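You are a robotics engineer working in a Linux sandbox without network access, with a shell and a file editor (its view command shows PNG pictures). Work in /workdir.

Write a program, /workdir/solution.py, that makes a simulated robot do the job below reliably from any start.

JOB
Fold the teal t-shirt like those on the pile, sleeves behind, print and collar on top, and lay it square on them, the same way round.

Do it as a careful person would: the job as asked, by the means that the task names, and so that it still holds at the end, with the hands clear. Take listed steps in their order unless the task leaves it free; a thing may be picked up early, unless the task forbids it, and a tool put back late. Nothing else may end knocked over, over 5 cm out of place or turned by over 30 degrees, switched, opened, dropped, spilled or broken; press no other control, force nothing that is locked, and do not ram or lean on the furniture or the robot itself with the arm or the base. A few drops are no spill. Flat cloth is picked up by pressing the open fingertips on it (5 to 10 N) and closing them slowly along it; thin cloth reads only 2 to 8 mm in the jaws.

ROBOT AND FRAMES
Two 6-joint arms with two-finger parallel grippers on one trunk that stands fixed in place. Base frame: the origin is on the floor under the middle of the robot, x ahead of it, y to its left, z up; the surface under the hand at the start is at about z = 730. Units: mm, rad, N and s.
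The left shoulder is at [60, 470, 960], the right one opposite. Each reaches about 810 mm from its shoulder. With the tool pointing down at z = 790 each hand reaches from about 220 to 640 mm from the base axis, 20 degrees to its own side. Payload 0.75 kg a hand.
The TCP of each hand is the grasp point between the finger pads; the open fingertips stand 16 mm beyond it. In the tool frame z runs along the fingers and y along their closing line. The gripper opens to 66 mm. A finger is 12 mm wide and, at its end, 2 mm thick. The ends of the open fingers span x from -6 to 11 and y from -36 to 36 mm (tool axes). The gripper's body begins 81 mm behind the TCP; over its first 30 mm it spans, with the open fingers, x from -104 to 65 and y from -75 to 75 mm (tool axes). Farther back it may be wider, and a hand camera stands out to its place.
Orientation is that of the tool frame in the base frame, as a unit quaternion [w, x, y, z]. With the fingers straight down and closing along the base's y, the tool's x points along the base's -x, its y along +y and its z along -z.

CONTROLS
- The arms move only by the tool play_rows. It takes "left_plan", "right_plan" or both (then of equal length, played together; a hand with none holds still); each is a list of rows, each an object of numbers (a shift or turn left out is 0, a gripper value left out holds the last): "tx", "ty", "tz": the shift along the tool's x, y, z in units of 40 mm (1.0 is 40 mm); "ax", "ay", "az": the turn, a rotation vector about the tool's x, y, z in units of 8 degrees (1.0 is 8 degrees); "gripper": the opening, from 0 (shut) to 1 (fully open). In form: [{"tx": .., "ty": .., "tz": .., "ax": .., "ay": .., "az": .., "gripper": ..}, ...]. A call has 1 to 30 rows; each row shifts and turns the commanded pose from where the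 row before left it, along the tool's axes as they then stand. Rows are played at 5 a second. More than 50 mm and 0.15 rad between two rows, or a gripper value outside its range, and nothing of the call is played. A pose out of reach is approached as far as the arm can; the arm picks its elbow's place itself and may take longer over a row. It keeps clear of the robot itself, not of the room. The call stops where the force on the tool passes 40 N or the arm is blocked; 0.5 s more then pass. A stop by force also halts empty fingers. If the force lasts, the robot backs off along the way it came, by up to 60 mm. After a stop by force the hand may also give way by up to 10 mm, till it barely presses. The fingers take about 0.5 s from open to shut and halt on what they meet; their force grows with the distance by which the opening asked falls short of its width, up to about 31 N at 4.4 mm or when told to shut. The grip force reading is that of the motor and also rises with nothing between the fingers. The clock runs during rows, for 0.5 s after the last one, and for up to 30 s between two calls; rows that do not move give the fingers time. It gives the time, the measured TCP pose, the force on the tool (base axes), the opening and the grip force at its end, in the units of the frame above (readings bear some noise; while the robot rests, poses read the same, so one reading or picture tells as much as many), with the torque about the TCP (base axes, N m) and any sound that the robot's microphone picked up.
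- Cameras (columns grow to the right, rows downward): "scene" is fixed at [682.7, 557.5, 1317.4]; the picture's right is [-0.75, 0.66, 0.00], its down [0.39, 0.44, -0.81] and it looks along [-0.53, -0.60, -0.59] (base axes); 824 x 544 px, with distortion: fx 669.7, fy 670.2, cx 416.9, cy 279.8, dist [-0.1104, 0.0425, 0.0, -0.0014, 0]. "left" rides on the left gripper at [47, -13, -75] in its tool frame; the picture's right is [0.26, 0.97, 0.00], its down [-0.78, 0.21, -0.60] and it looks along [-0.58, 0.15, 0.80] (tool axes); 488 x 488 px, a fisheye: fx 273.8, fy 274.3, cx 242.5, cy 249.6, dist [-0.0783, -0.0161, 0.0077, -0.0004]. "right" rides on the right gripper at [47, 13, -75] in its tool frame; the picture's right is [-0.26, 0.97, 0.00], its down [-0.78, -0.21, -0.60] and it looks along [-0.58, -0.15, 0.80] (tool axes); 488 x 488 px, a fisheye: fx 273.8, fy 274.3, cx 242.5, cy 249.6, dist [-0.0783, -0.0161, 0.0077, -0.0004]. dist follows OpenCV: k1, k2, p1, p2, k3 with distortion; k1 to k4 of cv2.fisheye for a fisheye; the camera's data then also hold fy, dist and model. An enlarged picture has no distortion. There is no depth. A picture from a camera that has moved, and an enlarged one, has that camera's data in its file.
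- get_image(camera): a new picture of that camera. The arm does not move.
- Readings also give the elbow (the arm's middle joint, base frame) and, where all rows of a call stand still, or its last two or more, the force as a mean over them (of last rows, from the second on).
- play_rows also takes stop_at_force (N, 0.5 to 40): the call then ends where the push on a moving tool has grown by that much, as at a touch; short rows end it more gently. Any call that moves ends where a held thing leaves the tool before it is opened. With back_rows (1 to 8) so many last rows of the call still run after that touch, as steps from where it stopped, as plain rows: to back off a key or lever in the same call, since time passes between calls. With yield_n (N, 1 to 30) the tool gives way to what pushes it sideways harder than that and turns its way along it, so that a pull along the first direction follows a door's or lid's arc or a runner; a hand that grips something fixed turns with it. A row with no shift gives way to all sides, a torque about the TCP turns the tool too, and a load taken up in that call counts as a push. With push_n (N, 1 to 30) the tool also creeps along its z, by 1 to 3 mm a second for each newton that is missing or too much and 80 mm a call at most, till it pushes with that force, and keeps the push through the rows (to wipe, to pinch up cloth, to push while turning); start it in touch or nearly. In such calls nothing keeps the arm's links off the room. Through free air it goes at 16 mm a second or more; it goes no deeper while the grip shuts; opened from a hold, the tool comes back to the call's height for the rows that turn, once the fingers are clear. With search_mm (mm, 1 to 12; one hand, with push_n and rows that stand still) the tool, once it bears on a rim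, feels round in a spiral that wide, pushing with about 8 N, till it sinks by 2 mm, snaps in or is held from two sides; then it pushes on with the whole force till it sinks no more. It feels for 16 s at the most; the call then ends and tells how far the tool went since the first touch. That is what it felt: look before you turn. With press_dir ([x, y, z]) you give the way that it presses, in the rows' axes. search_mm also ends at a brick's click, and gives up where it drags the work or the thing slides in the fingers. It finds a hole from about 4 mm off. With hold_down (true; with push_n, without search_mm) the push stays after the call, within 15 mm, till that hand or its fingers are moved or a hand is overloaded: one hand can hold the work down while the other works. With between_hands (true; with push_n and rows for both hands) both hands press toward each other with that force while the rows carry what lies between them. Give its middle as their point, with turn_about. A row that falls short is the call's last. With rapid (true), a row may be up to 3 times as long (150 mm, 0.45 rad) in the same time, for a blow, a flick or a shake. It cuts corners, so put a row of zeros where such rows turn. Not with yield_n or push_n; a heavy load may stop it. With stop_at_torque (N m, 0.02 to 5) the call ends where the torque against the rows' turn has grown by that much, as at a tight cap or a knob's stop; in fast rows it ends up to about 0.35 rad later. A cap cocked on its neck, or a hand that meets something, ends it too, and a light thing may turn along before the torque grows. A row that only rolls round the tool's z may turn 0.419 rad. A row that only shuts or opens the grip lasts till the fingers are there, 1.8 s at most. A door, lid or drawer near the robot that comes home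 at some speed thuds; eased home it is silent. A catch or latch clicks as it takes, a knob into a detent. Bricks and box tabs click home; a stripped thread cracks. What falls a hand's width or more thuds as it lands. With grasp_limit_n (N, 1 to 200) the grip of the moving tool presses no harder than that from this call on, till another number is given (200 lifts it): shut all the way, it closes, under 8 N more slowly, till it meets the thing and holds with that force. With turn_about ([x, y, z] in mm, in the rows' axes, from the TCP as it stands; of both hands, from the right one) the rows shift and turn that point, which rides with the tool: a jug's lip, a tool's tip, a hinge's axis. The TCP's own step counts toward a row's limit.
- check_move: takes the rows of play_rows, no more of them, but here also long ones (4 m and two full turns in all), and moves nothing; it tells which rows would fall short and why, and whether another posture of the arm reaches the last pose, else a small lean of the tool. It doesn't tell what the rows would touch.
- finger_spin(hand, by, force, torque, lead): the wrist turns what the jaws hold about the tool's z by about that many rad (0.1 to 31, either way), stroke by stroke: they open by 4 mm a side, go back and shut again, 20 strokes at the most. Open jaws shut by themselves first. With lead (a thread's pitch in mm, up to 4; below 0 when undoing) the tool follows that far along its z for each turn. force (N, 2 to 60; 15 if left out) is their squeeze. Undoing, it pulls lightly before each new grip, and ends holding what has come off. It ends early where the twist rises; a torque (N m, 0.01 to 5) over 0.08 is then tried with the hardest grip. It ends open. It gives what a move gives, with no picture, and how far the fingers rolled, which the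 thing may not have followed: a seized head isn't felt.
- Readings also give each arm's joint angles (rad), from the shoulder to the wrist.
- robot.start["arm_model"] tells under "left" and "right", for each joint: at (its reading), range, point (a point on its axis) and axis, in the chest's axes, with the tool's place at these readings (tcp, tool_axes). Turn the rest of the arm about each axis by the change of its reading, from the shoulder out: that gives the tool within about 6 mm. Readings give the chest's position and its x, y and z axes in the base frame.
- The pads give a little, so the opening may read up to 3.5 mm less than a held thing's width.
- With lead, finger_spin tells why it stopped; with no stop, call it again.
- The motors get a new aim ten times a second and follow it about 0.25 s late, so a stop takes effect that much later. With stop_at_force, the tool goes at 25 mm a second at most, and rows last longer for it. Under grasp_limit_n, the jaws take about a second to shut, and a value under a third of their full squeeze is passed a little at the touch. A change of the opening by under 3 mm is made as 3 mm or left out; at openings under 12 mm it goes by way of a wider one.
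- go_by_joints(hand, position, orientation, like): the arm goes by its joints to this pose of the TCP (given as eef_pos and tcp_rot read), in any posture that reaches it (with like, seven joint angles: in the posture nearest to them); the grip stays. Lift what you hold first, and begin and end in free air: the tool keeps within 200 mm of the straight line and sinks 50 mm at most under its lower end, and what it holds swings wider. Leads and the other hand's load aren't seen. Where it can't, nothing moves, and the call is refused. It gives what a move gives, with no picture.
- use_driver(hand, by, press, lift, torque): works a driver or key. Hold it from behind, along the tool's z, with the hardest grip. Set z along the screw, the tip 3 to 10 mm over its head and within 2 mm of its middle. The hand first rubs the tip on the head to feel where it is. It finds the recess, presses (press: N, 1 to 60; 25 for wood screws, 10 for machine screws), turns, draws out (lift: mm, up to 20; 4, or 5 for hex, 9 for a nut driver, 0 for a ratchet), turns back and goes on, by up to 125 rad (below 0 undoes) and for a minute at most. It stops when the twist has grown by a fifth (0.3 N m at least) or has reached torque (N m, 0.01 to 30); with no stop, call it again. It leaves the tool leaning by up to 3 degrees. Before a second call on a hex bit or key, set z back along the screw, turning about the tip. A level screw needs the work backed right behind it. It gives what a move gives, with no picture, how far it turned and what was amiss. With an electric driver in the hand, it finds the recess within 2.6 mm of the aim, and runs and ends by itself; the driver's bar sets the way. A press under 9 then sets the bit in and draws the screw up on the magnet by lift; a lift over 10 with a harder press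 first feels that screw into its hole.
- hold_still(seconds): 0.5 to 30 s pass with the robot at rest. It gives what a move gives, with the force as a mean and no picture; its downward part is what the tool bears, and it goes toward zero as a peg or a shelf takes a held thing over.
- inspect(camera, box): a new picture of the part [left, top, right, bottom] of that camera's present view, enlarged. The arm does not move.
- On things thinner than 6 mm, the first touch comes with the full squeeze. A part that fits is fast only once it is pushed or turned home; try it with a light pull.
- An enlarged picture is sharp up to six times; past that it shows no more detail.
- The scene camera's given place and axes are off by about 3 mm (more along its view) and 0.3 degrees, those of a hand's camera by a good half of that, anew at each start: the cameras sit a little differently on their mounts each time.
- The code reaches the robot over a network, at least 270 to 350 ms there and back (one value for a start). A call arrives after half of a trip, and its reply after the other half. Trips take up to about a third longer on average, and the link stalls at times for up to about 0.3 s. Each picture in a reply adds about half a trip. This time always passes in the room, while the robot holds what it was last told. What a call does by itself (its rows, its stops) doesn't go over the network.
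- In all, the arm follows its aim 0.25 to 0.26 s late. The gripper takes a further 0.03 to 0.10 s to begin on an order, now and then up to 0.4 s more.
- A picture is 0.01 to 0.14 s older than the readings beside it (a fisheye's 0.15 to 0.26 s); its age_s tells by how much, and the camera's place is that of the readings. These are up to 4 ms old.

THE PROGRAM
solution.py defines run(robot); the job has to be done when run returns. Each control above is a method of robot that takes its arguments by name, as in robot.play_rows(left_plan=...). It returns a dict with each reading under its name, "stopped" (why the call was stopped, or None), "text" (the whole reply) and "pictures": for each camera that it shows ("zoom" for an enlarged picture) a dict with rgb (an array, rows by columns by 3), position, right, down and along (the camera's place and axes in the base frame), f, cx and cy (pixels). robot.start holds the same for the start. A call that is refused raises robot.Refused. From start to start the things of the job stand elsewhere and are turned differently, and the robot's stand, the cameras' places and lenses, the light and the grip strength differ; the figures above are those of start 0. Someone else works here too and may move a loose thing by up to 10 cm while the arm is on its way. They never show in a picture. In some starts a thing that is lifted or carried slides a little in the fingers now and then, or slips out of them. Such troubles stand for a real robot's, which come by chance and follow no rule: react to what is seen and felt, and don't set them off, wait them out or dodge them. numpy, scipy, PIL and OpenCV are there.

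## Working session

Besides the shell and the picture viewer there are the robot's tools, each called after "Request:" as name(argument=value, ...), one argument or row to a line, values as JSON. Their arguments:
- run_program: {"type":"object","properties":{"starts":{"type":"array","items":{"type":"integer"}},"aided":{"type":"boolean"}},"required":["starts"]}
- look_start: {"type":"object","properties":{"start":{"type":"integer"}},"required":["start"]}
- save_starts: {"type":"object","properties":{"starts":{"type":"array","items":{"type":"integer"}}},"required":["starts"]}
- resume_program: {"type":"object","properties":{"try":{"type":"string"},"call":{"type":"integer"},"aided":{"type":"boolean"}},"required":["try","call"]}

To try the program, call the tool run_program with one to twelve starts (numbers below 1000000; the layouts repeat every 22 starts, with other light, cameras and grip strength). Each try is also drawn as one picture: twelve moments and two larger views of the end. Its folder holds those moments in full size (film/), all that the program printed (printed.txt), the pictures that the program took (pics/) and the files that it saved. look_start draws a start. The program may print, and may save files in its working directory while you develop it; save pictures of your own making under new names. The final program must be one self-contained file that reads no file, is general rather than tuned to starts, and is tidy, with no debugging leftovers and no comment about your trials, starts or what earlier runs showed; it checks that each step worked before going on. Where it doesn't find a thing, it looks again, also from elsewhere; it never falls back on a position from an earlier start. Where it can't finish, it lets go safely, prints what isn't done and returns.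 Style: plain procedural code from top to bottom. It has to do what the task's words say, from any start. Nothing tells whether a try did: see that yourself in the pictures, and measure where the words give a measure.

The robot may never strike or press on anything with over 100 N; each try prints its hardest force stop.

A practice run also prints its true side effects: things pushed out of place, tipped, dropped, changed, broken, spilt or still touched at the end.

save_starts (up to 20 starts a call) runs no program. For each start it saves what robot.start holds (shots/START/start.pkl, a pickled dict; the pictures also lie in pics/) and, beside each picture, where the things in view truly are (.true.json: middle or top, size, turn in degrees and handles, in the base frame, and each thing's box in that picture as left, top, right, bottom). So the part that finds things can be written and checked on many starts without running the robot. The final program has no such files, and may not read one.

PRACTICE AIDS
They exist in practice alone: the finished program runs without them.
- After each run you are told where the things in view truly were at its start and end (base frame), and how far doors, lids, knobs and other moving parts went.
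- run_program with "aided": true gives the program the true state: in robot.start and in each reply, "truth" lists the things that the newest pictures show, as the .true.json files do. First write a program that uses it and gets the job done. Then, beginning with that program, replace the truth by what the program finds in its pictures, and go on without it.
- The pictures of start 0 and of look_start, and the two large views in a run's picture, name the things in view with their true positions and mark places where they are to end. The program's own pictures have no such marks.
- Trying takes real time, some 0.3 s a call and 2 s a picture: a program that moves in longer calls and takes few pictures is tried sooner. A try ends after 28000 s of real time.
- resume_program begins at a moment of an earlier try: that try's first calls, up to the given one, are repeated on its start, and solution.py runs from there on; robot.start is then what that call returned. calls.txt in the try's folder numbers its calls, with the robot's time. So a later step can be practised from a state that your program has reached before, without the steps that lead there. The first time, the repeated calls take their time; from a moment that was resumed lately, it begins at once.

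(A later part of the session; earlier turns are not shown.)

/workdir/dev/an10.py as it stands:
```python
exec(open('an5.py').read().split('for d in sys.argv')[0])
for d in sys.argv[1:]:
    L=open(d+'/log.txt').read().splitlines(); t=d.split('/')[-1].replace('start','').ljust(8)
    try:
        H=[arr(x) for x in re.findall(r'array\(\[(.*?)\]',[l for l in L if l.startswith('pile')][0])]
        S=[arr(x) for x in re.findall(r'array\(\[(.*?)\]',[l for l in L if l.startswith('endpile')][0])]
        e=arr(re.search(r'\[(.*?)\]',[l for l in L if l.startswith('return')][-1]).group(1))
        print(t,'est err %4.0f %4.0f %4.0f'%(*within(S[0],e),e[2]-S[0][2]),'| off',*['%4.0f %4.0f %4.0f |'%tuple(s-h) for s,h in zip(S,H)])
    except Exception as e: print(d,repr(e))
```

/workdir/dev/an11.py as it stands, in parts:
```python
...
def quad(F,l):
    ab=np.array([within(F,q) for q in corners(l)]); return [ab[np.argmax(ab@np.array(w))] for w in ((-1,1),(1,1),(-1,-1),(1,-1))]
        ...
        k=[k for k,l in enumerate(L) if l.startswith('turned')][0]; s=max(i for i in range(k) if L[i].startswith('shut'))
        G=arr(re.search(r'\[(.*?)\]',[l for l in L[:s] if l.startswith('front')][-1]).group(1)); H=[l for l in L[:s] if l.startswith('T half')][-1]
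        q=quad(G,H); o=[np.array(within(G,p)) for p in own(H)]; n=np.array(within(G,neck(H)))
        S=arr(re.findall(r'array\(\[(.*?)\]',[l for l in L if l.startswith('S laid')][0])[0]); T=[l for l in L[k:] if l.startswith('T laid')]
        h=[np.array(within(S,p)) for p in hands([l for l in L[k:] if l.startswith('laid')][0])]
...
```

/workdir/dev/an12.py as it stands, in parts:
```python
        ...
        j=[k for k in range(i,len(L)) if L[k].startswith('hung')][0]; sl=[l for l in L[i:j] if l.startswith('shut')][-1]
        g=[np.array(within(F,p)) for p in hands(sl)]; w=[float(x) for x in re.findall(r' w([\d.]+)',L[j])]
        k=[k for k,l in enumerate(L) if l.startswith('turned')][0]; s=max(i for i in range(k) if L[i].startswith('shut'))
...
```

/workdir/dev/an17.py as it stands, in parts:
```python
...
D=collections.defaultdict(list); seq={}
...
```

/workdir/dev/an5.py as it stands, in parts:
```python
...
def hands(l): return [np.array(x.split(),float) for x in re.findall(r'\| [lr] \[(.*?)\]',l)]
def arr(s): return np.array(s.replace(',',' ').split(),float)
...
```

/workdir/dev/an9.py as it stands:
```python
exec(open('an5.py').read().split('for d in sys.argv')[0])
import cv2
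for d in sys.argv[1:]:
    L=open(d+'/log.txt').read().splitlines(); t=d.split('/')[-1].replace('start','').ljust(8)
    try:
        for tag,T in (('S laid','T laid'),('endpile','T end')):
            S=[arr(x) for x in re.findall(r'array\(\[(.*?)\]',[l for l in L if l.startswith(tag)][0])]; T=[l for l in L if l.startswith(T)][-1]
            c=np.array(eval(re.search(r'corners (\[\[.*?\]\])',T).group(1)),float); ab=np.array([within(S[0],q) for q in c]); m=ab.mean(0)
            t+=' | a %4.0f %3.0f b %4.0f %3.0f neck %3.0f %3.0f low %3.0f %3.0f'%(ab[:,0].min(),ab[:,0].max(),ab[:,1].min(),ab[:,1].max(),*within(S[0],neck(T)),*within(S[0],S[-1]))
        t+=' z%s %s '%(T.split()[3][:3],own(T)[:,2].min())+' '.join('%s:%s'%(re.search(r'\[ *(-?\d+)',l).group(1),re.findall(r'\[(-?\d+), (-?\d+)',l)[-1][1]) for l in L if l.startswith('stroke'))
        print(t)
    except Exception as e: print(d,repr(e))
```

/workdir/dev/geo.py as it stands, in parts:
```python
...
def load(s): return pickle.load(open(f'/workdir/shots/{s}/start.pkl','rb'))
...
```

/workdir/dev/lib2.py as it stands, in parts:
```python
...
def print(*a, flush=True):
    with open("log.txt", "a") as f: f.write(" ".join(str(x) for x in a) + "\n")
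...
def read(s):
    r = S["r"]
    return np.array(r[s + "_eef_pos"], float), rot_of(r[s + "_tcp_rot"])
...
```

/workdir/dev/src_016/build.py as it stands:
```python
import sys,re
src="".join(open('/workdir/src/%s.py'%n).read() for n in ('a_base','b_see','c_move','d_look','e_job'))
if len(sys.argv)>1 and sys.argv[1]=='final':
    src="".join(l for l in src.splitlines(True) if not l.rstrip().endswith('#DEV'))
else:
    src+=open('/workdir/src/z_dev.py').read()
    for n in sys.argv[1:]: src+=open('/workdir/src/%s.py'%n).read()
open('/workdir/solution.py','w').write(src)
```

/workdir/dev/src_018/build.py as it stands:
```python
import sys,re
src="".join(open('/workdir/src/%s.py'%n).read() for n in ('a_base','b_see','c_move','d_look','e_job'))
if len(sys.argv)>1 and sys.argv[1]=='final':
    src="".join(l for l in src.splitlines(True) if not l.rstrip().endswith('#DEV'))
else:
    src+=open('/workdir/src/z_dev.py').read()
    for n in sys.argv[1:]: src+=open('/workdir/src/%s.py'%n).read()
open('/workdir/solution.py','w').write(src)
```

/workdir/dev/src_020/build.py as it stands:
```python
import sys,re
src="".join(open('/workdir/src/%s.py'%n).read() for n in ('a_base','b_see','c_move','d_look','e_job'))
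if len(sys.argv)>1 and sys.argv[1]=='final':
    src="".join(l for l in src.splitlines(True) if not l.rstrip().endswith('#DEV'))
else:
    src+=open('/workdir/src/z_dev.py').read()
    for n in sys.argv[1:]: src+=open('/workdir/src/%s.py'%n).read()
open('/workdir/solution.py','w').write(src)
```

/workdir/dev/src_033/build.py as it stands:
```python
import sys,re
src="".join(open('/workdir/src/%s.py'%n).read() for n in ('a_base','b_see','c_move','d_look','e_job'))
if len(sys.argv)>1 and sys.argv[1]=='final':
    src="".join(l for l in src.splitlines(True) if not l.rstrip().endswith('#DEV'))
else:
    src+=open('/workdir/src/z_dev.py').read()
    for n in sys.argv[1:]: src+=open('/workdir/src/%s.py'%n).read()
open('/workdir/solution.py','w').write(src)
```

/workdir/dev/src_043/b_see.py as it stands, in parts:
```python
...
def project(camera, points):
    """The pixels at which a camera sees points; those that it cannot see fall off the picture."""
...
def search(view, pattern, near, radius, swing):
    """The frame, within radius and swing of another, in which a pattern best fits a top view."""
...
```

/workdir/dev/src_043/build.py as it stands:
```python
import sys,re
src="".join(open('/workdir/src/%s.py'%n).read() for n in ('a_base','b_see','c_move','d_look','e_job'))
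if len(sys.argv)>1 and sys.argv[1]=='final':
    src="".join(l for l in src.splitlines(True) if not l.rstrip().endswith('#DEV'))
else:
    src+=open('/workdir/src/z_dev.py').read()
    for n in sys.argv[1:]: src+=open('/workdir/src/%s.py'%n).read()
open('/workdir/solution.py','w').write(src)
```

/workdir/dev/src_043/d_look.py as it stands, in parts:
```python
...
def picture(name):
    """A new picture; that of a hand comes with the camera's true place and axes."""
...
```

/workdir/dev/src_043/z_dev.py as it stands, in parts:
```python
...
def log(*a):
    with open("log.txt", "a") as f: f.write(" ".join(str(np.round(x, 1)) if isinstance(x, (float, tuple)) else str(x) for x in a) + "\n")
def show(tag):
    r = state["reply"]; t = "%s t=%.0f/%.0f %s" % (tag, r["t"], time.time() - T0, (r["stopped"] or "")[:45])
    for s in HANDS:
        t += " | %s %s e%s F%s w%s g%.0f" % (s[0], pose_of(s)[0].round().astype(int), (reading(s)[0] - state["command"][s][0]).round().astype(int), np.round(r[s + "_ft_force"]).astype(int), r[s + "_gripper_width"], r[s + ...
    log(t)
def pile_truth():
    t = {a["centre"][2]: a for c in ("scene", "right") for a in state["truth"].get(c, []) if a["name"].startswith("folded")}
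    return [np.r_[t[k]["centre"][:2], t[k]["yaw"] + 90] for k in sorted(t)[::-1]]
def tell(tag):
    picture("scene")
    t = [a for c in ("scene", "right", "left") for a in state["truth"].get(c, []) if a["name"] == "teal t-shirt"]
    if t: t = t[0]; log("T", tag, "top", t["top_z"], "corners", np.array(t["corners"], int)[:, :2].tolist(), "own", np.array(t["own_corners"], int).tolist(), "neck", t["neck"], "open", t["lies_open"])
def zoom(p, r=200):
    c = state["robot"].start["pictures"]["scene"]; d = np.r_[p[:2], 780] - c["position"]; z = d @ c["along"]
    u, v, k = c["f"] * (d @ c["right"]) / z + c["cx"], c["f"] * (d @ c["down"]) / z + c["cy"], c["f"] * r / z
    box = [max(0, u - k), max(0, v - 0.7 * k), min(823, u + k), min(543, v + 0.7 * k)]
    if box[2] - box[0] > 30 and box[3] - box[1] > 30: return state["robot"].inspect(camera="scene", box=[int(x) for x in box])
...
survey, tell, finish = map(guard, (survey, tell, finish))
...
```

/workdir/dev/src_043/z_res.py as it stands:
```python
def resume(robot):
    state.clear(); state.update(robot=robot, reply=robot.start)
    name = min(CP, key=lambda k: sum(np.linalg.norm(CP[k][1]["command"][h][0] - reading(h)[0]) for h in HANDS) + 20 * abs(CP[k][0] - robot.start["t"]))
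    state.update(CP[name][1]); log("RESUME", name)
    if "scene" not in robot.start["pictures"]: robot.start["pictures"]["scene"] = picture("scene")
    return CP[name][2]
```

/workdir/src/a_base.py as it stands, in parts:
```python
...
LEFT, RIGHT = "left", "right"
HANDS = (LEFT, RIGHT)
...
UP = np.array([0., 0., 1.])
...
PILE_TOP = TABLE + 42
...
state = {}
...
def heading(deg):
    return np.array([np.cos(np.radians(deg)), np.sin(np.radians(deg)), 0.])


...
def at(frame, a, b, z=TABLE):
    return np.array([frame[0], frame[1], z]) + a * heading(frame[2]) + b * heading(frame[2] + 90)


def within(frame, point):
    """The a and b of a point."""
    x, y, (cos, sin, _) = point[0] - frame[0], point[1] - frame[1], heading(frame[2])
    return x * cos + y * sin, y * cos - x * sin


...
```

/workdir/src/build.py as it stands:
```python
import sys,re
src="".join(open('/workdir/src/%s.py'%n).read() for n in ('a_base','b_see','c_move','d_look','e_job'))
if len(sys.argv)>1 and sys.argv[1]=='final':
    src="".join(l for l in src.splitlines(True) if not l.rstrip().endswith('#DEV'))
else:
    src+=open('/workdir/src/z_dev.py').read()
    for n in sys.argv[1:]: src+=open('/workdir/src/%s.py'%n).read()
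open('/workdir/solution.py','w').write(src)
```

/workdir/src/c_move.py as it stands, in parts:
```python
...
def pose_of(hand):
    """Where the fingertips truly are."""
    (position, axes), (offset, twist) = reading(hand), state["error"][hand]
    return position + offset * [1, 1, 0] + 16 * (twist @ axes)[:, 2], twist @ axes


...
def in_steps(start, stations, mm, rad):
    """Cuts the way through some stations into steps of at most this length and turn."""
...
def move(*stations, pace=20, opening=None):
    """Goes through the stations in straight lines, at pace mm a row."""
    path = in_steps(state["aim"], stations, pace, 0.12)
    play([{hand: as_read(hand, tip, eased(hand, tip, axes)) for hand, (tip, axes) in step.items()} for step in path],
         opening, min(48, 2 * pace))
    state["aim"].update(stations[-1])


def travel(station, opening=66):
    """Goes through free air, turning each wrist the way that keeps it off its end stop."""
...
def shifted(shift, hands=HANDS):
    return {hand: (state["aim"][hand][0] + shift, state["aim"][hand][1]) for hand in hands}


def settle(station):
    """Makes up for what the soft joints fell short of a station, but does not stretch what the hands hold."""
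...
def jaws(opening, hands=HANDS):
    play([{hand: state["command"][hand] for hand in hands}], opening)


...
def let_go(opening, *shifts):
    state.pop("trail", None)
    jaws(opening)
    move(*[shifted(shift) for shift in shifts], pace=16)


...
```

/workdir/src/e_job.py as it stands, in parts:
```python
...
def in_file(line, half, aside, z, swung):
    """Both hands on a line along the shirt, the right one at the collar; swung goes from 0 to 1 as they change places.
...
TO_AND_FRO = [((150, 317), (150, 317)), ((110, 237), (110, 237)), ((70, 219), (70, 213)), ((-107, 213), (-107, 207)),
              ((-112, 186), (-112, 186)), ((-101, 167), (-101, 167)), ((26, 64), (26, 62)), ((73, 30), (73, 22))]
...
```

```bash
cd /workdir/dev; cat > all.sh <<'E'
cd /workdir/dev; r="../runs/$1_*"; python3 an9.py $r; python3 an11.py $r | cut -c1-8,70-; python3 an10.py $r; K=-1 N=6 python3 top.py $r; cat $r/printed.txt; grep -c "^SLIP\|^STOP\|UNREACH" $r/log.txt | grep -v ":0"
E
bash all.sh 046
```

```text
046_267  | a -110 102 b  -88  98 neck 111   5 low  15 -24 | a -113  98 b  -96  95 neck 111   1 low   5  -6 z809 772.0 -90:11 -90:26 0:8
046_273  | a -127  86 b  -85  96 neck  98   4 low  11 -23 | a -128  84 b  -87  95 neck  97   3 low  11   1 z805 773.0 -90:26 -90:26
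046_275  | a -110 100 b  -85  91 neck  99  -1 low  18 -22 | a -107 102 b  -93  83 neck 100  -9 low  11   2 z806 773.0 -90:17 -90:26 0:8
046_276  | a -109  93 b  -98  97 neck 102   1 low  12 -23 | a -107  92 b  -99  96 neck 103  -0 low  15  -2 z807 773.0 -90:17
046_277  | a -122  92 b -105  98 neck  95  -8 low  14 -23 | a -122  92 b -108  93 neck  96 -12 low  13  -3 z802 773.0 -90:26 -90:26
046_278  | a -114 103 b  -91  90 neck 105 -11 low  14 -22 | a -114 104 b  -95  87 neck 106 -15 low   8  -9 z808 773.0 -90:26
046_279  | a -117  99 b  -83 104 neck 101   8 low  11 -28 | a -118 107 b  -84 100 neck 103   5 low  13 -10 z806 773.0 -90:14
046_280  | a -116 118 b  -97  98 neck 103   6 low  10 -25 | a -116 117 b  -96  96 neck 103   3 low   6  -7 z808 773.0 -90:23 -90:26
046_281  | a -112 100 b  -89  93 neck 102   1 low  20 -25 | a -111 101 b  -91  89 neck 104  -1 low   3   2 z803 773.0 -90:20 -90:26 0:8
046_282  | a -123 104 b  -91 104 neck  94  -8 low  13 -25 | a -123 105 b  -92 102 neck  96 -11 low  15  -2 z802 773.0 -90:20 -90:26
046_283  | a -112  96 b  -95  91 neck 108  -9 low  10 -22 | a -112  97 b  -99  88 neck 109 -12 low  11  -5 z810 773.0 -90:17 -90:26
046_284  | a -102  89 b  -99  93 neck  95  -9 low  10 -21 | a -103  89 b -100  92 neck  95 -13 low  15   1 z814 773.0 -90:23
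run     ck | w     | hands L  R        | laid nearA farA nearB farB hemA hemB slvB neck | pat nearB farB | print
046_267 96   77   62   70 |  -81  -88 | -110   85   88   98  -99  -88  102  -87 |   86   38   60   -2   19   41  111    5 |   12   -4    5
046_273 91   81   65   68 |  -78  -76 | -116   95   86   96 -127  -85   84  -84 |   72   31   45   -3   -4   52   98    4 |    3   -5   -0
046_275 96   74   65   64 |  -76  -86 | -110   84   96   91 -103  -85  100  -82 |   71   70   47   18   19   60   99   -1 |    1  -13    2
046_276 97   81   61   69 |  -79  -90 | -109   97   93   93 -102  -88   83  -98 |   84   37   58  -15   11   44  102    1 |   -1    1   -4
046_277 83   87   62   78 |  -99 -100 | -122   80   92   98 -108 -104   82 -105 |   91   54   64  -10   19   39   95   -8 |   -2  -15    7
046_278 96   79   62   69 |  -77  -84 | -114   86   90   90 -112  -81  103  -91 |   77   26   60   13   19   67  105  -11 |    7  -15   -1
046_279 97   83   61   76 |  -79  -79 | -111   99   84  104 -117  -83   99  -82 |   82   69   44   23   18   64  101    8 |   -1   -1    4
046_280 92   85   60   79 |  -91  -41 | -116   83   85   98  -93  -97  118  -49 |   87   56   58   -5    8   51  103    6 |    3   -0    6
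046_281 92   83   69   71 |  -73  -81 | -106   93   94   90 -112  -77  100  -89 |   97   55   72    5   22   63  102    1 |    6   -6    1
046_282 86   86   57   76 |  -85  -77 | -123   73   82  104 -118  -91  104  -78 |   78   83   49   34   -2   69   94   -8 |   -7  -15    4
046_283 93   80   63   73 |  -88  -87 | -112   79   94   91  -89  -92   96  -95 |   93   43   70    6   10   46  108   -9 |    5  -12    1
046_284 95   81   71   74 |  -90  -88 | -102   93   89   91  -99  -94   80  -99 |   89   69   41    1  -11   45   95   -9 |   -2   -7   -2
mean       81   63   72  -83  -82 -113   87   89   95 -107  -89   96  -86   84   53   56    5   11   53  101   -2    2   -8    2
sd          3    4    4    7   14    6    8    4    5   11    7   11   14    8   17   10   14   11   10    5    7    5    6    3
046_267  est err  -10   -4    2 | off   -6   -7   -2 |  -11    1    1 |
046_273  est err   -3    0    0 | off   -4    8    3 |   -8   11    3 |
046_275  est err   -2  -19    0 | off    4   -7    2 |    4    3    5 |
046_276  est err   -3   -2    0 | off  -18   18    4 |  -10   17    8 |
046_277  est err    2   -1    0 | off  -20   -8    6 |  -20   -7    6 |
046_278  est err   -1   -2    0 | off  -17   -1    6 |  -19   -3    3 |
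046_279  est err   -6   -1    0 | off  -16    7   -1 |  -13   10    1 |
046_280  est err   -3    4    0 | off   17   11   -2 |   14   13   -1 |
046_281  est err    1   -1   -0 | off    9   14    6 |    1   24    6 |
046_282  est err   -6   -7    1 | off  -19  -12    5 |  -17  -10    8 |
046_283  est err   -6   -3    0 | off  -20   -3    6 |  -21   -5    6 |
046_284  est err   -1    2    1 | off   14   -2   -9 |   16    0   -7 |
```

View /workdir/pics/m.png

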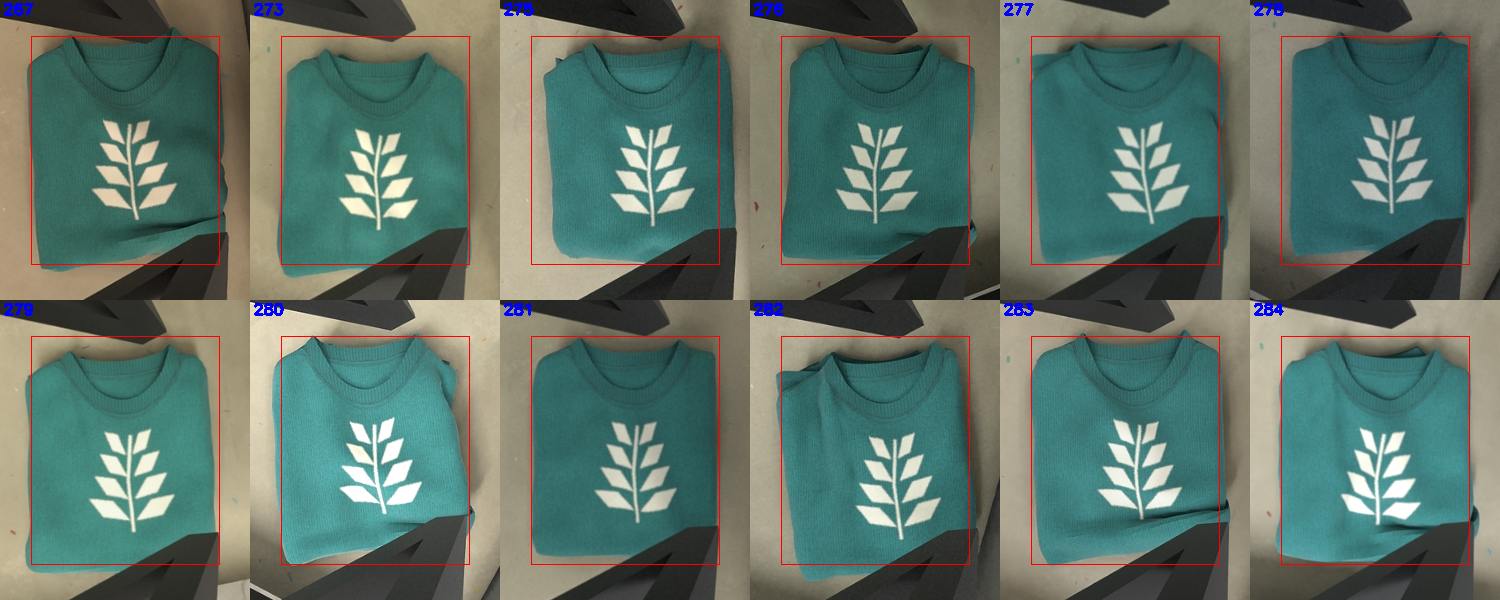

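```bash
cd /workdir/dev; python3 mkres.py lay ../runs/046_*; cat ../src/z_res.py; cat mont2.py | head -20; cd ../src; cat > z_lay2.py <<'E'

def run(robot):
    end, half = resume(robot); log("pile", state["pile"], [state["pile"]])
    stations = [{hand: in_file(end, half, aside, PILE_TOP + height, 1)[hand] for hand, (aside, height) in zip(HANDS, points)} for points in TO_AND_FRO]
    path = in_steps(state["aim"], stations, 16, 0.12)
    for i in range(0, len(path), 4):
        move(*path[i:i + 4], pace=17); picture("left"); zoom(np.r_[at(state["pile"], 0, 0)], 230); log("F", i, *[np.r_[within(state["pile"], pose_of(h)[0]), pose_of(h)[0][2] - PILE_TOP].round() for h in HANDS])
    settle(stations[-1]); picture("left"); tell("laid")
E
python3 build.py z_cp z_res z_lay2; cd ../runs; python3 - <<'E'
import json,glob
for d in sorted(glob.glob('046_*')):
    print(d,json.load(open(d+'/pics/000_scene.json'))['position'])
E
```

```text
046_start267 call 115 198.3
046_start273 call 116 203.6
046_start275 call 111 196.7
046_start276 call 119 190.3
046_start277 call 117 195.8
046_start278 call 116 205.7
046_start279 call 119 204.7
046_start280 call 117 207.8
046_start281 call 111 200.3
046_start282 call 94 172.2
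046_start283 call 120 204.2
046_start284 call 116 194.3

def resume(robot):
    state.clear(); state.update(robot=robot, reply=robot.start)
    name = min(CP, key=lambda k: sum(np.linalg.norm(CP[k][1]["command"][h][0] - reading(h)[0]) for h in HANDS) + 20 * abs(CP[k][0] - robot.start["t"]))
    state.update(CP[name][1]); log("RESUME", name)
    if "scene" not in robot.start["pictures"]: robot.start["pictures"]["scene"] = picture("scene")
    return CP[name][2]
import glob,cv2,numpy as np,sys
d=sorted(glob.glob('/workdir/runs/*'))[-1]
print(d); print(''.join(l for l in open(d+'/log.txt') if l.startswith(('F ','stroke','SHORT','STOP'))))
f=sorted(glob.glob(d+'/pics/*_left.png'))[-12:]
ims=[cv2.resize(cv2.imread(x),(366,366)) for x in f]
while len(ims)%4: ims.append(ims[0]*0)
cv2.imwrite('/workdir/pics/m.png',np.vstack([np.hstack(ims[i:i+4]) for i in range(0,len(ims),4)]))
046_start267 [358.4, -319.1, 1406.9]
046_start273 [719.1, 793.3, 1591.6]
046_start275 [384.9, 646.2, 1317.1]
046_start276 [379.3, -267.3, 1449.9]
046_start277 [543.2, -397.1, 1313.4]
046_start278 [-122.9, 485.4, 1295.6]
046_start279 [577.2, -363.9, 1257.6]
046_start280 [664.7, -323.0, 1317.0]
046_start281 [-139.2, 388.1, 1258.6]
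046_start282 [343.6, 684.2, 1234.5]
046_start283 [641.6, -159.4, 1427.5]
046_start284 [665.5, -25.1, 1471.0]
```

Request:
resume_program(
  try="046_start283",
  call=120,
  aided=true,
)

```text
start 283: the program ran to its end; ended at 240 s after 40 calls; force stops 0; side effects: tee pile was pushed out of place; tee is still touched; picture: runs/047_start283/film.png
truly, at the start (base frame, mm): teal t-shirt middle [472.0, 106.0, 732.0], its own corners (two of the hem, then the upper outer ends) [[262.0, -87.0, 732.0], [223.0, 244.0, 732.0], [557.0, 370.0, 733.0], [616.0, -132.0, 733.0]], the middle of its top edge [673.0, 129.0, 732.0], 100% lying open; folded teal t-shirt middle [434.0, -321.0, 761.0], turned -74.0 degrees; folded teal t-shirt middle [447.0, -320.0, 740.0], turned -76.0 degrees
truly, at the end (base frame, mm): teal t-shirt middle [390.0, -160.0, 787.0], its own corners (two of the hem, then the upper outer ends) [[494.0, -119.0, 773.0], [460.0, -158.0, 773.0], [409.0, -120.0, 772.0], [413.0, -187.0, 782.0]], the middle of its top edge [506.0, -167.0, 781.0], 26% lying open; folded teal t-shirt middle [398.0, -158.0, 761.0], turned -95.0 degrees; folded teal t-shirt middle [406.0, -181.0, 740.0], turned -96.0 degrees
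truly, parts that move: second sink counter drawer slides from 0 (shut) to 475 (open) mm: 0 at the start, 0 to 0 on the way, 0 at the end
```

```bash
cd /workdir/dev; cat > mz.py <<'E'
import glob,cv2,numpy as np,sys
d=sorted(glob.glob('/workdir/runs/*'))[-1]; kind=sys.argv[1]
print(''.join(l for l in open(d+'/log.txt') if l.startswith(('F ','SHORT','STOP'))))
f=sorted(glob.glob(d+'/pics/*_%s.png'%kind))[-12:]
ims=[cv2.resize(cv2.imread(x),(400,400 if kind!='zoom' else 300)) for x in f]
while len(ims)%4: ims.append(ims[0]*0)
cv2.imwrite('/workdir/pics/%s.png'%kind,np.vstack([np.hstack(ims[i:i+4]) for i in range(0,len(ims),4)]))
E
python3 mz.py left; python3 mz.py zoom >/dev/null
```

```text
F 0 [-87. 110. 327.] [ 68. 102. 349.]
F 4 [-85. 147. 297.] [ 70. 139. 315.]
F 8 [-87. 123. 259.] [ 68. 114. 259.]
F 12 [-89.  80. 219.] [ 67.  70. 219.]
F 16 [-91.  18. 217.] [ 64.  10. 200.]
F 20 [-92. -41. 214.] [ 62. -49. 200.]
F 24 [ -93. -100.  215.] [  59. -107.  200.]
F 28 [-95. -94. 167.] [  60. -105.  175.]
F 32 [-95. -50. 108.] [ 59. -60. 133.]
F 36 [-92.  -1.  69.] [ 62. -14.  95.]
F 40 [-90.  45.  37.] [65. 35. 55.]
F 44 [-89.  80.  18.] [66. 70. 26.]
```

View /workdir/pics/left.png

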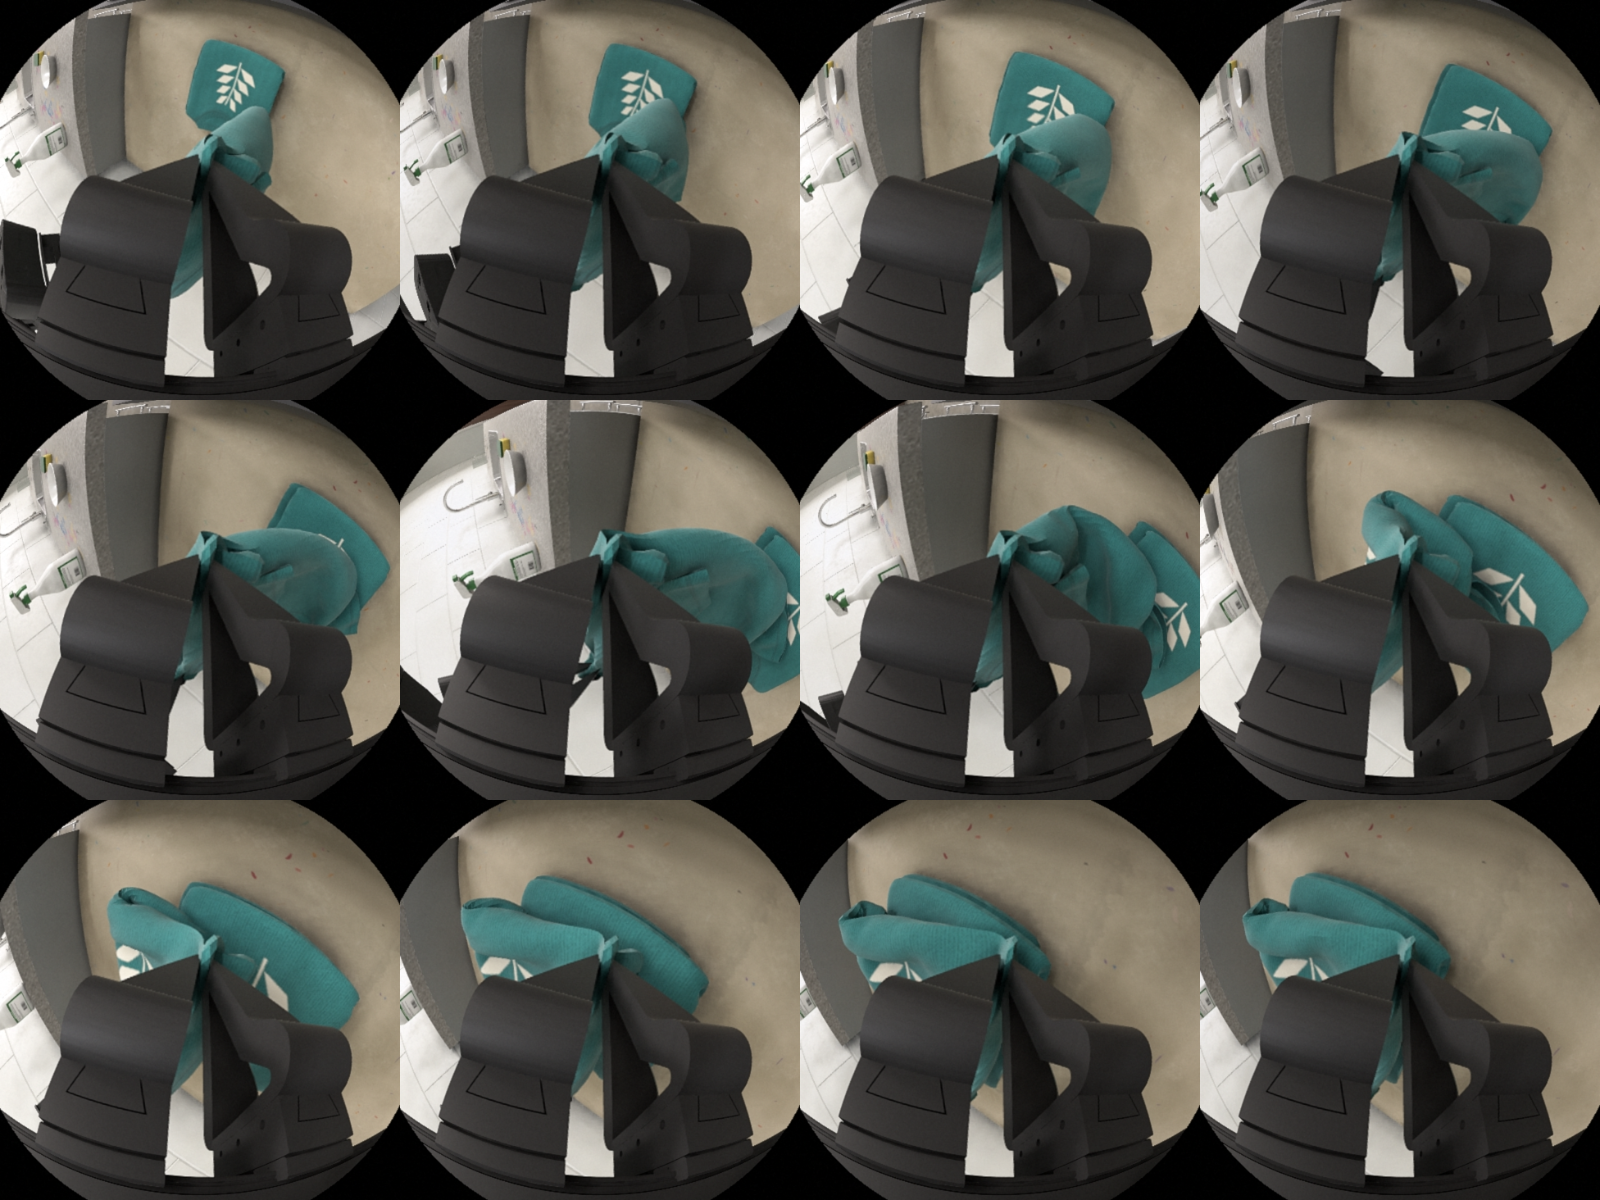

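View /workdir/pics/zoom.png

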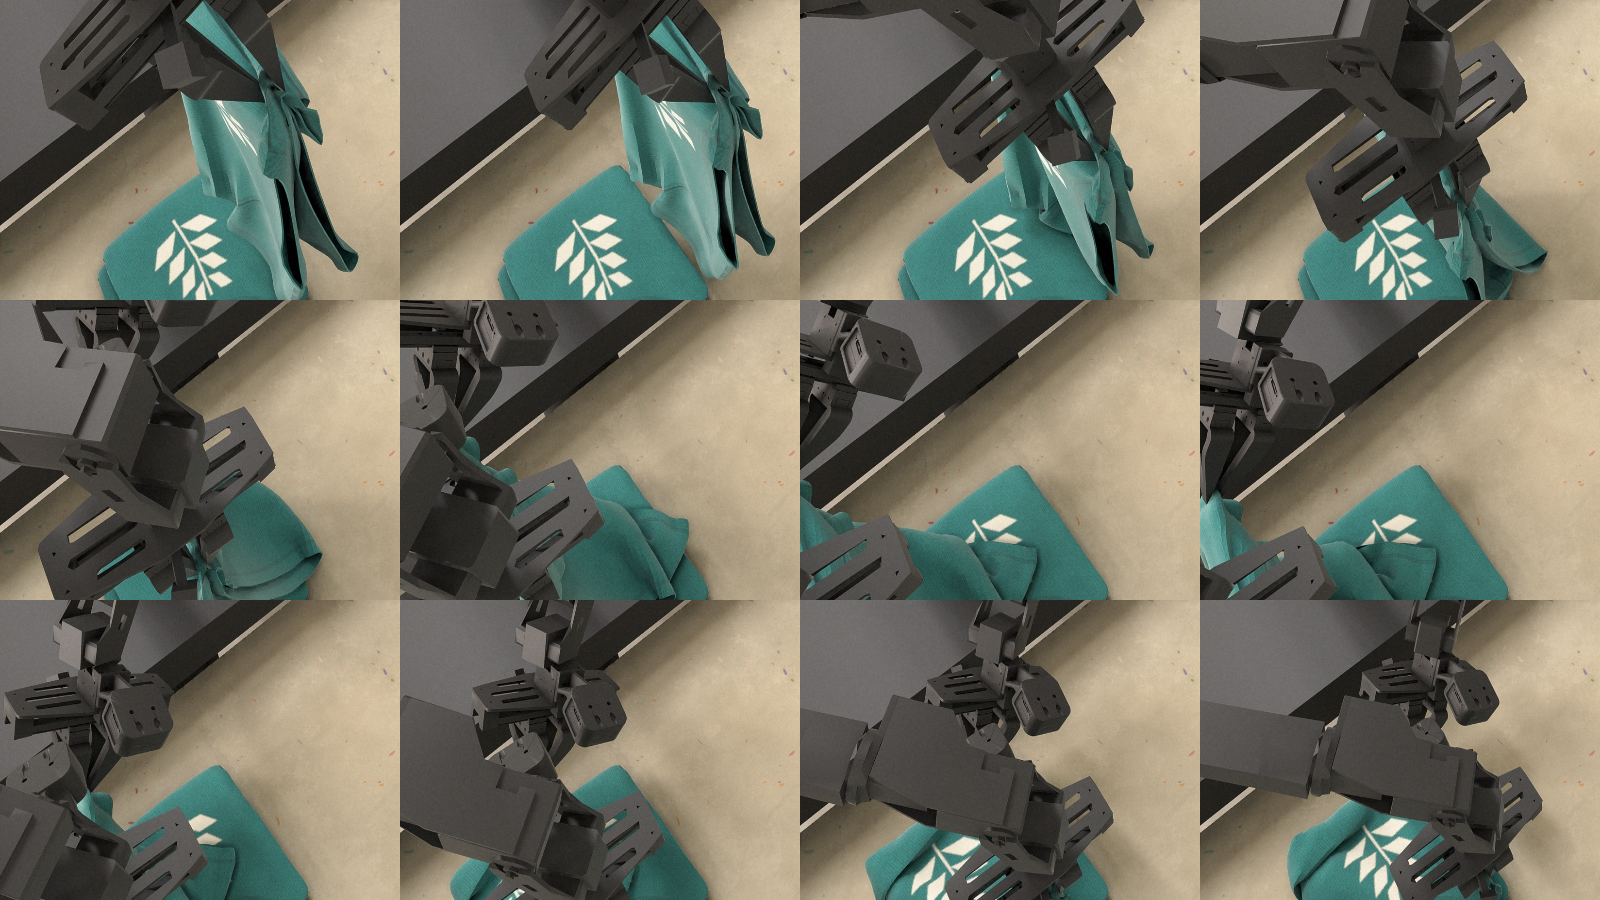

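```bash
cd /workdir/dev; cat > an18.py <<'E'
exec(open('an11.py').read().split("R=[]")[0])
f=lambda *v:' '.join('%4.0f'%x for x in np.hstack(v))
R=[]
print('run      | span shut hung turned laid | dz turned laid | La-foldA  foldB a | w shut L R, laid L R | nearB a - nearA a')
for d in sys.argv[1:]:
    L=open(d+'/log.txt').read().splitlines()
    try:
        k=[k for k,l in enumerate(L) if l.startswith('turned')][0]; s=max(i for i in range(k) if L[i].startswith('shut'))
        G=arr(re.search(r'\[(.*?)\]',[l for l in L[:s] if l.startswith('front')][-1]).group(1)); H=[l for l in L[:s] if l.startswith('T half')][-1]
        q=quad(G,H); ls=[L[s],[l for l in L[s:] if l.startswith('hung')][0],L[k],[l for l in L[k:] if l.startswith('laid')][0]]
        P=[hands(l) for l in ls]; sp=[np.linalg.norm((p[0]-p[1])[:2]) for p in P]
        fold=-70-float([l for l in L[:s] if l.startswith('fold')][-1].split()[1])
        S=arr(re.findall(r'array\(\[(.*?)\]',[l for l in L if l.startswith('S laid')][0])[0]); T=[l for l in L[k:] if l.startswith('T laid')]
        q2=quad(S,T[-1]); w=[float(x) for l in (ls[0],ls[3]) for x in re.findall(r' w([\d.]+)',l)]
        v=np.r_[sp,P[2][0][2]-P[2][1][2],P[3][0][2]-P[3][1][2],within(G,P[0][0])[0],fold,q[0][0],q[2][0],q2[2][0]-q2[0][0]]
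        print(d.split('/')[-1].replace('start',''),f(v),w); R.append(v)
    except Exception as e: print(d,repr(e))
R=np.array(R); print('mean   ',f(R.mean(0))); print('corr   ',np.round(np.corrcoef(R.T)[-1],2), np.corrcoef(R[:,3]-R[:,0],R[:,-1])[0,1], np.corrcoef(R[:,6]-R[:,7],R[:,-1])[0,1])
E
python3 an18.py ../runs/044_* ../runs/046_*
```

```text
run      | span shut hung turned laid | dz turned laid | La-foldA  foldB a | w shut L R, laid L R | nearB a - nearA a
044_242  161  164  154  154    2   -2 -106 -119 -102 -106   10 [5.7, 6.2, 5.2, 5.2]
044_243  159  162  154  157   -8   -1 -108 -121 -115 -113   -4 [6.6, 8.5, 5.0, 5.5]
044_244  160  164  149  154    2    1 -108 -120  -87 -104   -8 [7.0, 5.8, 5.4, 5.0]
044_245  160  158  158  156   13    1 -104 -117 -106  -72   23 [6.6, 6.4, 4.8, 5.9]
044_246  162  163  161  161   -1    2 -105 -117 -108  -98   13 [5.9, 5.5, 4.4, 4.8]
044_247  161  163  163  163   -2    0 -105 -116  -98 -111  -15 [7.8, 6.6, 3.4, 5.1]
044_248  161  162  163  163    3   -5 -103 -117 -109  -75   -4 [6.6, 6.8, 5.2, 6.2]
044_249  160  165  153  157   -1   -1 -106 -120 -110 -106  -25 [6.4, 6.2, 4.6, 4.8]
044_250  160  162  156  158   -7   -5  -97 -109  -90  -66  -18 [6.4, 6.1, 4.8, 5.1]
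044_251  161  160  161  165    5   -2 -101 -113 -102 -106   12 [8.1, 5.5, 3.6, 4.9]
044_252  162  166  164  160   11   -2  -98 -109  -89 -100   -2 [5.3, 7.3, 4.2, 4.2]
044_263  160  163  159  162   -1    2 -108 -121 -114 -104  -15 [5.4, 6.2, 4.6, 4.9]
046_267  160  162  156  158  -11   -1  -99 -118 -109  -69   11 [4.6, 5.8, 3.2, 5.2]
046_273  155  160  157  157    1   -1  -95 -116 -105  -70  -11 [6.4, 7.8, 5.5, 5.3]
046_275  159  166  161  161    4    0  -92 -107 -103 -117    7 [6.1, 6.8, 4.8, 6.1]
046_276  154  158  157  158    1   -3  -97 -119 -108 -109    7 [5.8, 5.5, 4.5, 4.8]
046_277  158  160  149  146    5   -2  -91 -106  -73 -102   14 [5.9, 5.6, 5.2, 5.2]
046_278  158  161  160  159    6    1 -101 -118  -94 -114    3 [7.9, 6.8, 6.5, 5.9]
046_279  156  158  153  158   -7   -6  -90 -109  -82 -111   -7 [5.5, 5.8, 4.9, 5.5]
046_280  154  157  149  153   -6   -2  -91 -113 -108 -111   23 [6.2, 5.7, 5.5, 5.3]
046_281  159  166  159  162  -14   -1  -93 -111  -92 -102   -5 [6.3, 8.0, 3.4, 4.4]
046_282  157  160  152  144   10   -3  -90 -105  -94 -104    5 [5.8, 5.0, 3.6, 4.4]
046_283  158  162  157  156    7    0  -95 -114 -107 -101   23 [8.5, 5.8, 3.1, 5.5]
046_284  161  164  165  166    0   -2  -95 -108 -101 -107    3 [6.0, 5.8, 3.8, 5.0]
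mean     159  162  157  158    0   -1  -99 -114 -100  -99    2
corr    [-0. -0. -0. -0.  0.  0.  0.  0. -0. -0.  1.] -0.22130154279502018 0.2942305476766437
```

```bash
cd /workdir/dev; cat > an19.py <<'E'
exec(open('an17.py').read().split("f=lambda v")[0])
for n in seq: print(n,' '.join('%s:%3.0f'%(k[:4],v[4]-v[0]) for k,v in seq[n]))
for k,r in D.items(): print(k, np.mean([v[4]-v[0] for n,v in r]).round(), np.mean([v[4]-v[0]>8 for n,v in r]).round(2))
E
python3 an19.py ../runs/042_*; python3 an19.py ../runs/043_*; ls -d ../runs/0{33,34,35,36,37,38,39,40,41}_* | cut -c9-11 | uniq -c
```

```text
210 flat: -2 arc: -6 stee: -1 long:  1 base: -2 low: -6 fast: -5 fast:  6 arc: -8 stee: -2 long: -3 base:  7 flat: -5 low:-11
211 fast: 34 stee: 14 flat: 17 base: 10 low: 14 long: 13 arc: 27 stee: 22 long: 18 arc: 43 fast: 23 base: 15 flat:  9 low: 11
212 fast: -5 base: -3 long: -9 flat: 24 stee: -4 arc: -4 low: -8 long: -2 fast: 17 base: 11 arc: 25 low: -7 flat: 17 stee:-10
213 fast:-12 arc: -6 long:-19 low:-24 base:  2 stee: -7 flat:  3 long:-16 low:-24 fast: -3 arc:  3 stee:-14 flat:-26 base:-20
214 stee: 13 base: 31 arc: 13 flat:  8 fast: 17 low: 12 long: 10 arc: 12 base: 15 long:  7 fast: 34 stee: 22 low:  7 flat: 13
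215 long: -4 base: 27 fast: 26 arc:  5 flat:  2 stee:-10 low:-12 long: -8 base:  3 fast: 25 arc: 21 low:-14 stee:  6 flat: 25
216 stee: -9 base: -7 low: -9 fast: -8 arc: -6 long: -8 flat: -7 base: -4 stee: -8 flat: -7 fast: -5 low: -8 arc: -6 long: -2
217 long: 17 base: 17 low: 12 stee:  7 arc: 13 flat:  9 fast: 12 long:  1 flat:  8 arc: 12 stee: -0 base:  3 fast:  2 low: -1
218 long:  2 low:  3 flat: 21 stee:  5 base: -4 arc: -2 fast: -7 fast: -9 stee: -2 long:  0 flat: -7 low:  0 base:  5 arc: -6
219 long:-11 low:  0 stee:  4 arc: 14 base:  9 fast: 15 flat: 10 fast:  6 stee:  6 flat:  6 arc: 11 base: -2 long:  4 low:  0
220 flat: 16 fast: 13 stee: 13 arc:  7 base:  9 long:  6 low:  1 base:  8 low:  5 flat: 15 fast: 13 arc: 12 long:  4 stee: 16
229 arc:-13 long:-18 flat:-11 base:-13 stee:-16 low:-19 fast:  2 long:-13 base:-21 arc:-18 fast: -4 low:-22 stee:-20 flat:-14
flat 5.0 0.46
arc 6.0 0.46
steep 1.0 0.25
long -1.0 0.17
base 4.0 0.38
low -4.0 0.17
fast 8.0 0.46
221 nodi:  2 far:  2 A:  2 shor:  4 high:  4 quic:  2 shor: 23 A:  8 far: 12 quic:  7 nodi:  5 high:  3
222 far: -3 nodi: -1 high: -4 quic: -4 shor: -1 A: -9 quic: -8 A:-13 shor: -2 far: -8 high: -3 nodi: -8
223 far: 14 A: 15 quic: 15 shor: 22 nodi: 17 high: 23 shor: 25 quic:  7 high:  6 far:  9 A:  9 nodi: 11
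224 shor: -2 far:-10 quic:  9 A: 11 high: 13 nodi: 16 shor: 17 quic: 17 high: 16 nodi: 16 A: 15 far: 12
225 shor:-15 A:-10 nodi:-17 quic: -8 high: -3 far: -4 nodi: -9 shor:  7 far: -4 quic:-14 high:-16 A:-14
226 shor:-10 far:-13 quic:-13 nodi: -2 A: -3 high: -3 far: -6 high: -5 nodi: -0 quic: -4 A: -4 shor: -2
227 far: -5 quic:-13 A:-16 high:-19 shor: -5 nodi: -6 quic: -7 high:-12 A: -9 nodi:-11 far: -0 shor: -1
228 quic:  4 far:  3 shor:  6 nodi:  1 A: -7 high: -6 A: -7 quic: -7 nodi: -7 far: -1 high: -2 shor: 13
230 shor: -4 A:  2 quic:  2 nodi:  1 far:  0 high: -2 far:  1 quic: -4 high: -1 nodi: -1 shor: -1 A: -6
231 nodi: -7 far: -6 high: -4 quic: -4 A: -4 shor: -3 far: -3 nodi: -4 shor:  1 A: -4 quic: -5 high: -3
232 nodi:  1 far:  7 high:  8 A: 10 quic: 14 shor:  8 nodi: 16 quic: 22 A: 21 far: 17 shor: 18 high: 25
241 
nodip 1.0 0.23
far 1.0 0.23
A -1.0 0.27
short 5.0 0.32
high 1.0 0.18
quick 0.0 0.23
     12 033
     12 034
      1 035
      1 036
      1 037
      1 038
      1 039
      1 040
     12 041
```

```bash
cd /workdir/src; cat > z_var.py <<'E'

def save_top(name):
    P = state["pile"]; p = P
    M = np.array([[-0.26, 0.97, 0], [-0.78, -0.21, -0.6], [-0.58, -0.15, 0.8]]); M = Rotation.from_matrix(M).as_matrix()
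    R = np.array([-heading(p[2]), heading(p[2] + 90), -UP]).T @ M
    eye = np.r_[p[:2], 1100] - 10 * heading(p[2]) ; travel({RIGHT: (eye - R @ [47, 13, -91], R)}); jaws(66, [RIGHT])
    c = picture("right"); picture("scene")
    S = pile_truth()[0]
    a, b = np.meshgrid(np.arange(150, -150, -1.), np.arange(125, -125, -1.), indexing="ij")
    u, v = project(c, np.r_[S[:2], 795] + a[..., None] * heading(S[2]) + b[..., None] * heading(S[2] + 90))
    im = cv2.remap(c["rgb"], np.float32(u), np.float32(v), cv2.INTER_CUBIC).copy()
    cv2.rectangle(im, (31, 36), (219, 264), (255, 0, 0), 1); cv2.putText(im, name, (3, 14), 0, 0.5, (0, 0, 255), 2); cv2.imwrite("top.png", im[..., ::-1])
    t = [a for c in ("scene", "right") for a in state["truth"].get(c, []) if a["name"] == "teal t-shirt"][0]
    ab = np.array([within(S, q) for q in t["corners"]])
    log("V", name, np.hstack([*[ab[np.argmax(ab @ np.array(w))] for w in ((-1, 1), (1, 1), (-1, -1), (1, -1))], *[within(S, p) for p in t["own_corners"][1:3]], within(S, t["neck"]), t["top_z"]]).round().astype(int).tolist())

def lay_variant(end, half, way, pace):
    stations = []
    for b, hl, hr, da in way:
        e = np.array([*at(end, da, 0)[:2], end[2]])
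        stations.append({hand: in_file(e, half, b, PILE_TOP + h, 1)[hand] for hand, h in zip(HANDS, (hl, hr))})
    move(*stations, pace=pace); settle(stations[-1]); show("laid")
    out = heading(end[2] + 90)
    let_go(28, 18 * out + 25 * UP, 30 * out + 130 * UP)
    move({**shifted(np.array([0, 200, 40]), [LEFT]), **shifted(np.array([0, -100, 40]), [RIGHT])}, pace=40)

TAIL = [(26, 64, 62, 0), (73, 30, 22, 0)]
WAYS = {
 "base": [(150, 317, 317, 0), (110, 237, 237, 0), (70, 219, 213, 0), (-107, 213, 207, 0), (-112, 186, 186, 0), (-101, 167, 167, 0)] + TAIL,
 "lowlat": [(150, 317, 317, -25), (110, 232, 237, -25), (70, 203, 213, -25), (-107, 197, 207, 0), (-112, 180, 186, 0), (-101, 165, 167, 0)] + TAIL,
 "low": [(150, 317, 317, 0), (110, 232, 237, 0), (70, 203, 213, 0), (-107, 197, 207, 0), (-112, 180, 186, 0), (-101, 165, 167, 0)] + TAIL,
 "lat": [(150, 317, 317, -25), (110, 237, 237, -25), (70, 219, 213, -25), (-107, 213, 207, 0), (-112, 186, 186, 0), (-101, 167, 167, 0)] + TAIL,
}
def run(robot):
    end, half = resume(robot)
    lay_variant(end, half, WAYS[VAR], 16); save_top(open("log.txt").read().split()[1][-3:] + " " + VAR)
E
cat > setvar.sh <<'E'
cd /workdir/src; echo; echo "VAR='$1'" > z_v.py; python3 build.py z_cp z_res z_var z_v
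E
bash setvar.sh lowlat; cat > ../dev/mv.py <<'E'
import glob,cv2,numpy as np,sys
ds=[d for d in sorted(glob.glob('/workdir/runs/*')) if int(d.split('/')[-1][:3])>=int(sys.argv[1]) and glob.glob(d+'/top.png')]
for d in ds: print(d.split('/')[-1][:3],*[l.strip() for l in open(d+'/log.txt') if l.startswith(('V ','SHORT','STOP','UNRE'))][-3:])
ims=[cv2.imread(d+'/top.png') for d in ds]; n=int(sys.argv[2]) if len(sys.argv)>2 else 5
while len(ims)%n: ims.append(ims[0]*0)
cv2.imwrite('/workdir/pics/m.png',np.vstack([np.hstack(ims[i:i+n]) for i in range(0,len(ims),n)]))
E
```

```text
(no output)
```

Request:
resume_program(
  try="046_start283",
  call=120,
  aided=true,
)

```text
start 283: the program ran to its end; ended at 229 s after 11 calls; force stops 0; side effects: tee pile was pushed out of place; picture: runs/048_start283/film.png
truly, at the start (base frame, mm): teal t-shirt middle [472.0, 106.0, 732.0], its own corners (two of the hem, then the upper outer ends) [[262.0, -87.0, 732.0], [223.0, 244.0, 732.0], [557.0, 370.0, 733.0], [616.0, -132.0, 733.0]], the middle of its top edge [673.0, 129.0, 732.0], 100% lying open; folded teal t-shirt middle [434.0, -321.0, 761.0], turned -74.0 degrees; folded teal t-shirt middle [447.0, -320.0, 740.0], turned -76.0 degrees
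truly, at the end (base frame, mm): teal t-shirt middle [394.0, -156.0, 787.0], its own corners (two of the hem, then the upper outer ends) [[494.0, -124.0, 773.0], [464.0, -163.0, 773.0], [428.0, -108.0, 772.0], [413.0, -187.0, 785.0]], the middle of its top edge [509.0, -169.0, 773.0], 27% lying open; folded teal t-shirt middle [398.0, -158.0, 761.0], turned -95.0 degrees; folded teal t-shirt middle [406.0, -181.0, 740.0], turned -96.0 degrees
```

```bash
cd /workdir/dev; python3 mv.py 48
```

```text
048 V 283 lowlat [-107, 80, 93, 94, -95, -81, 99, -90, 66, 1, 26, 52, 112, -1, 821]
```

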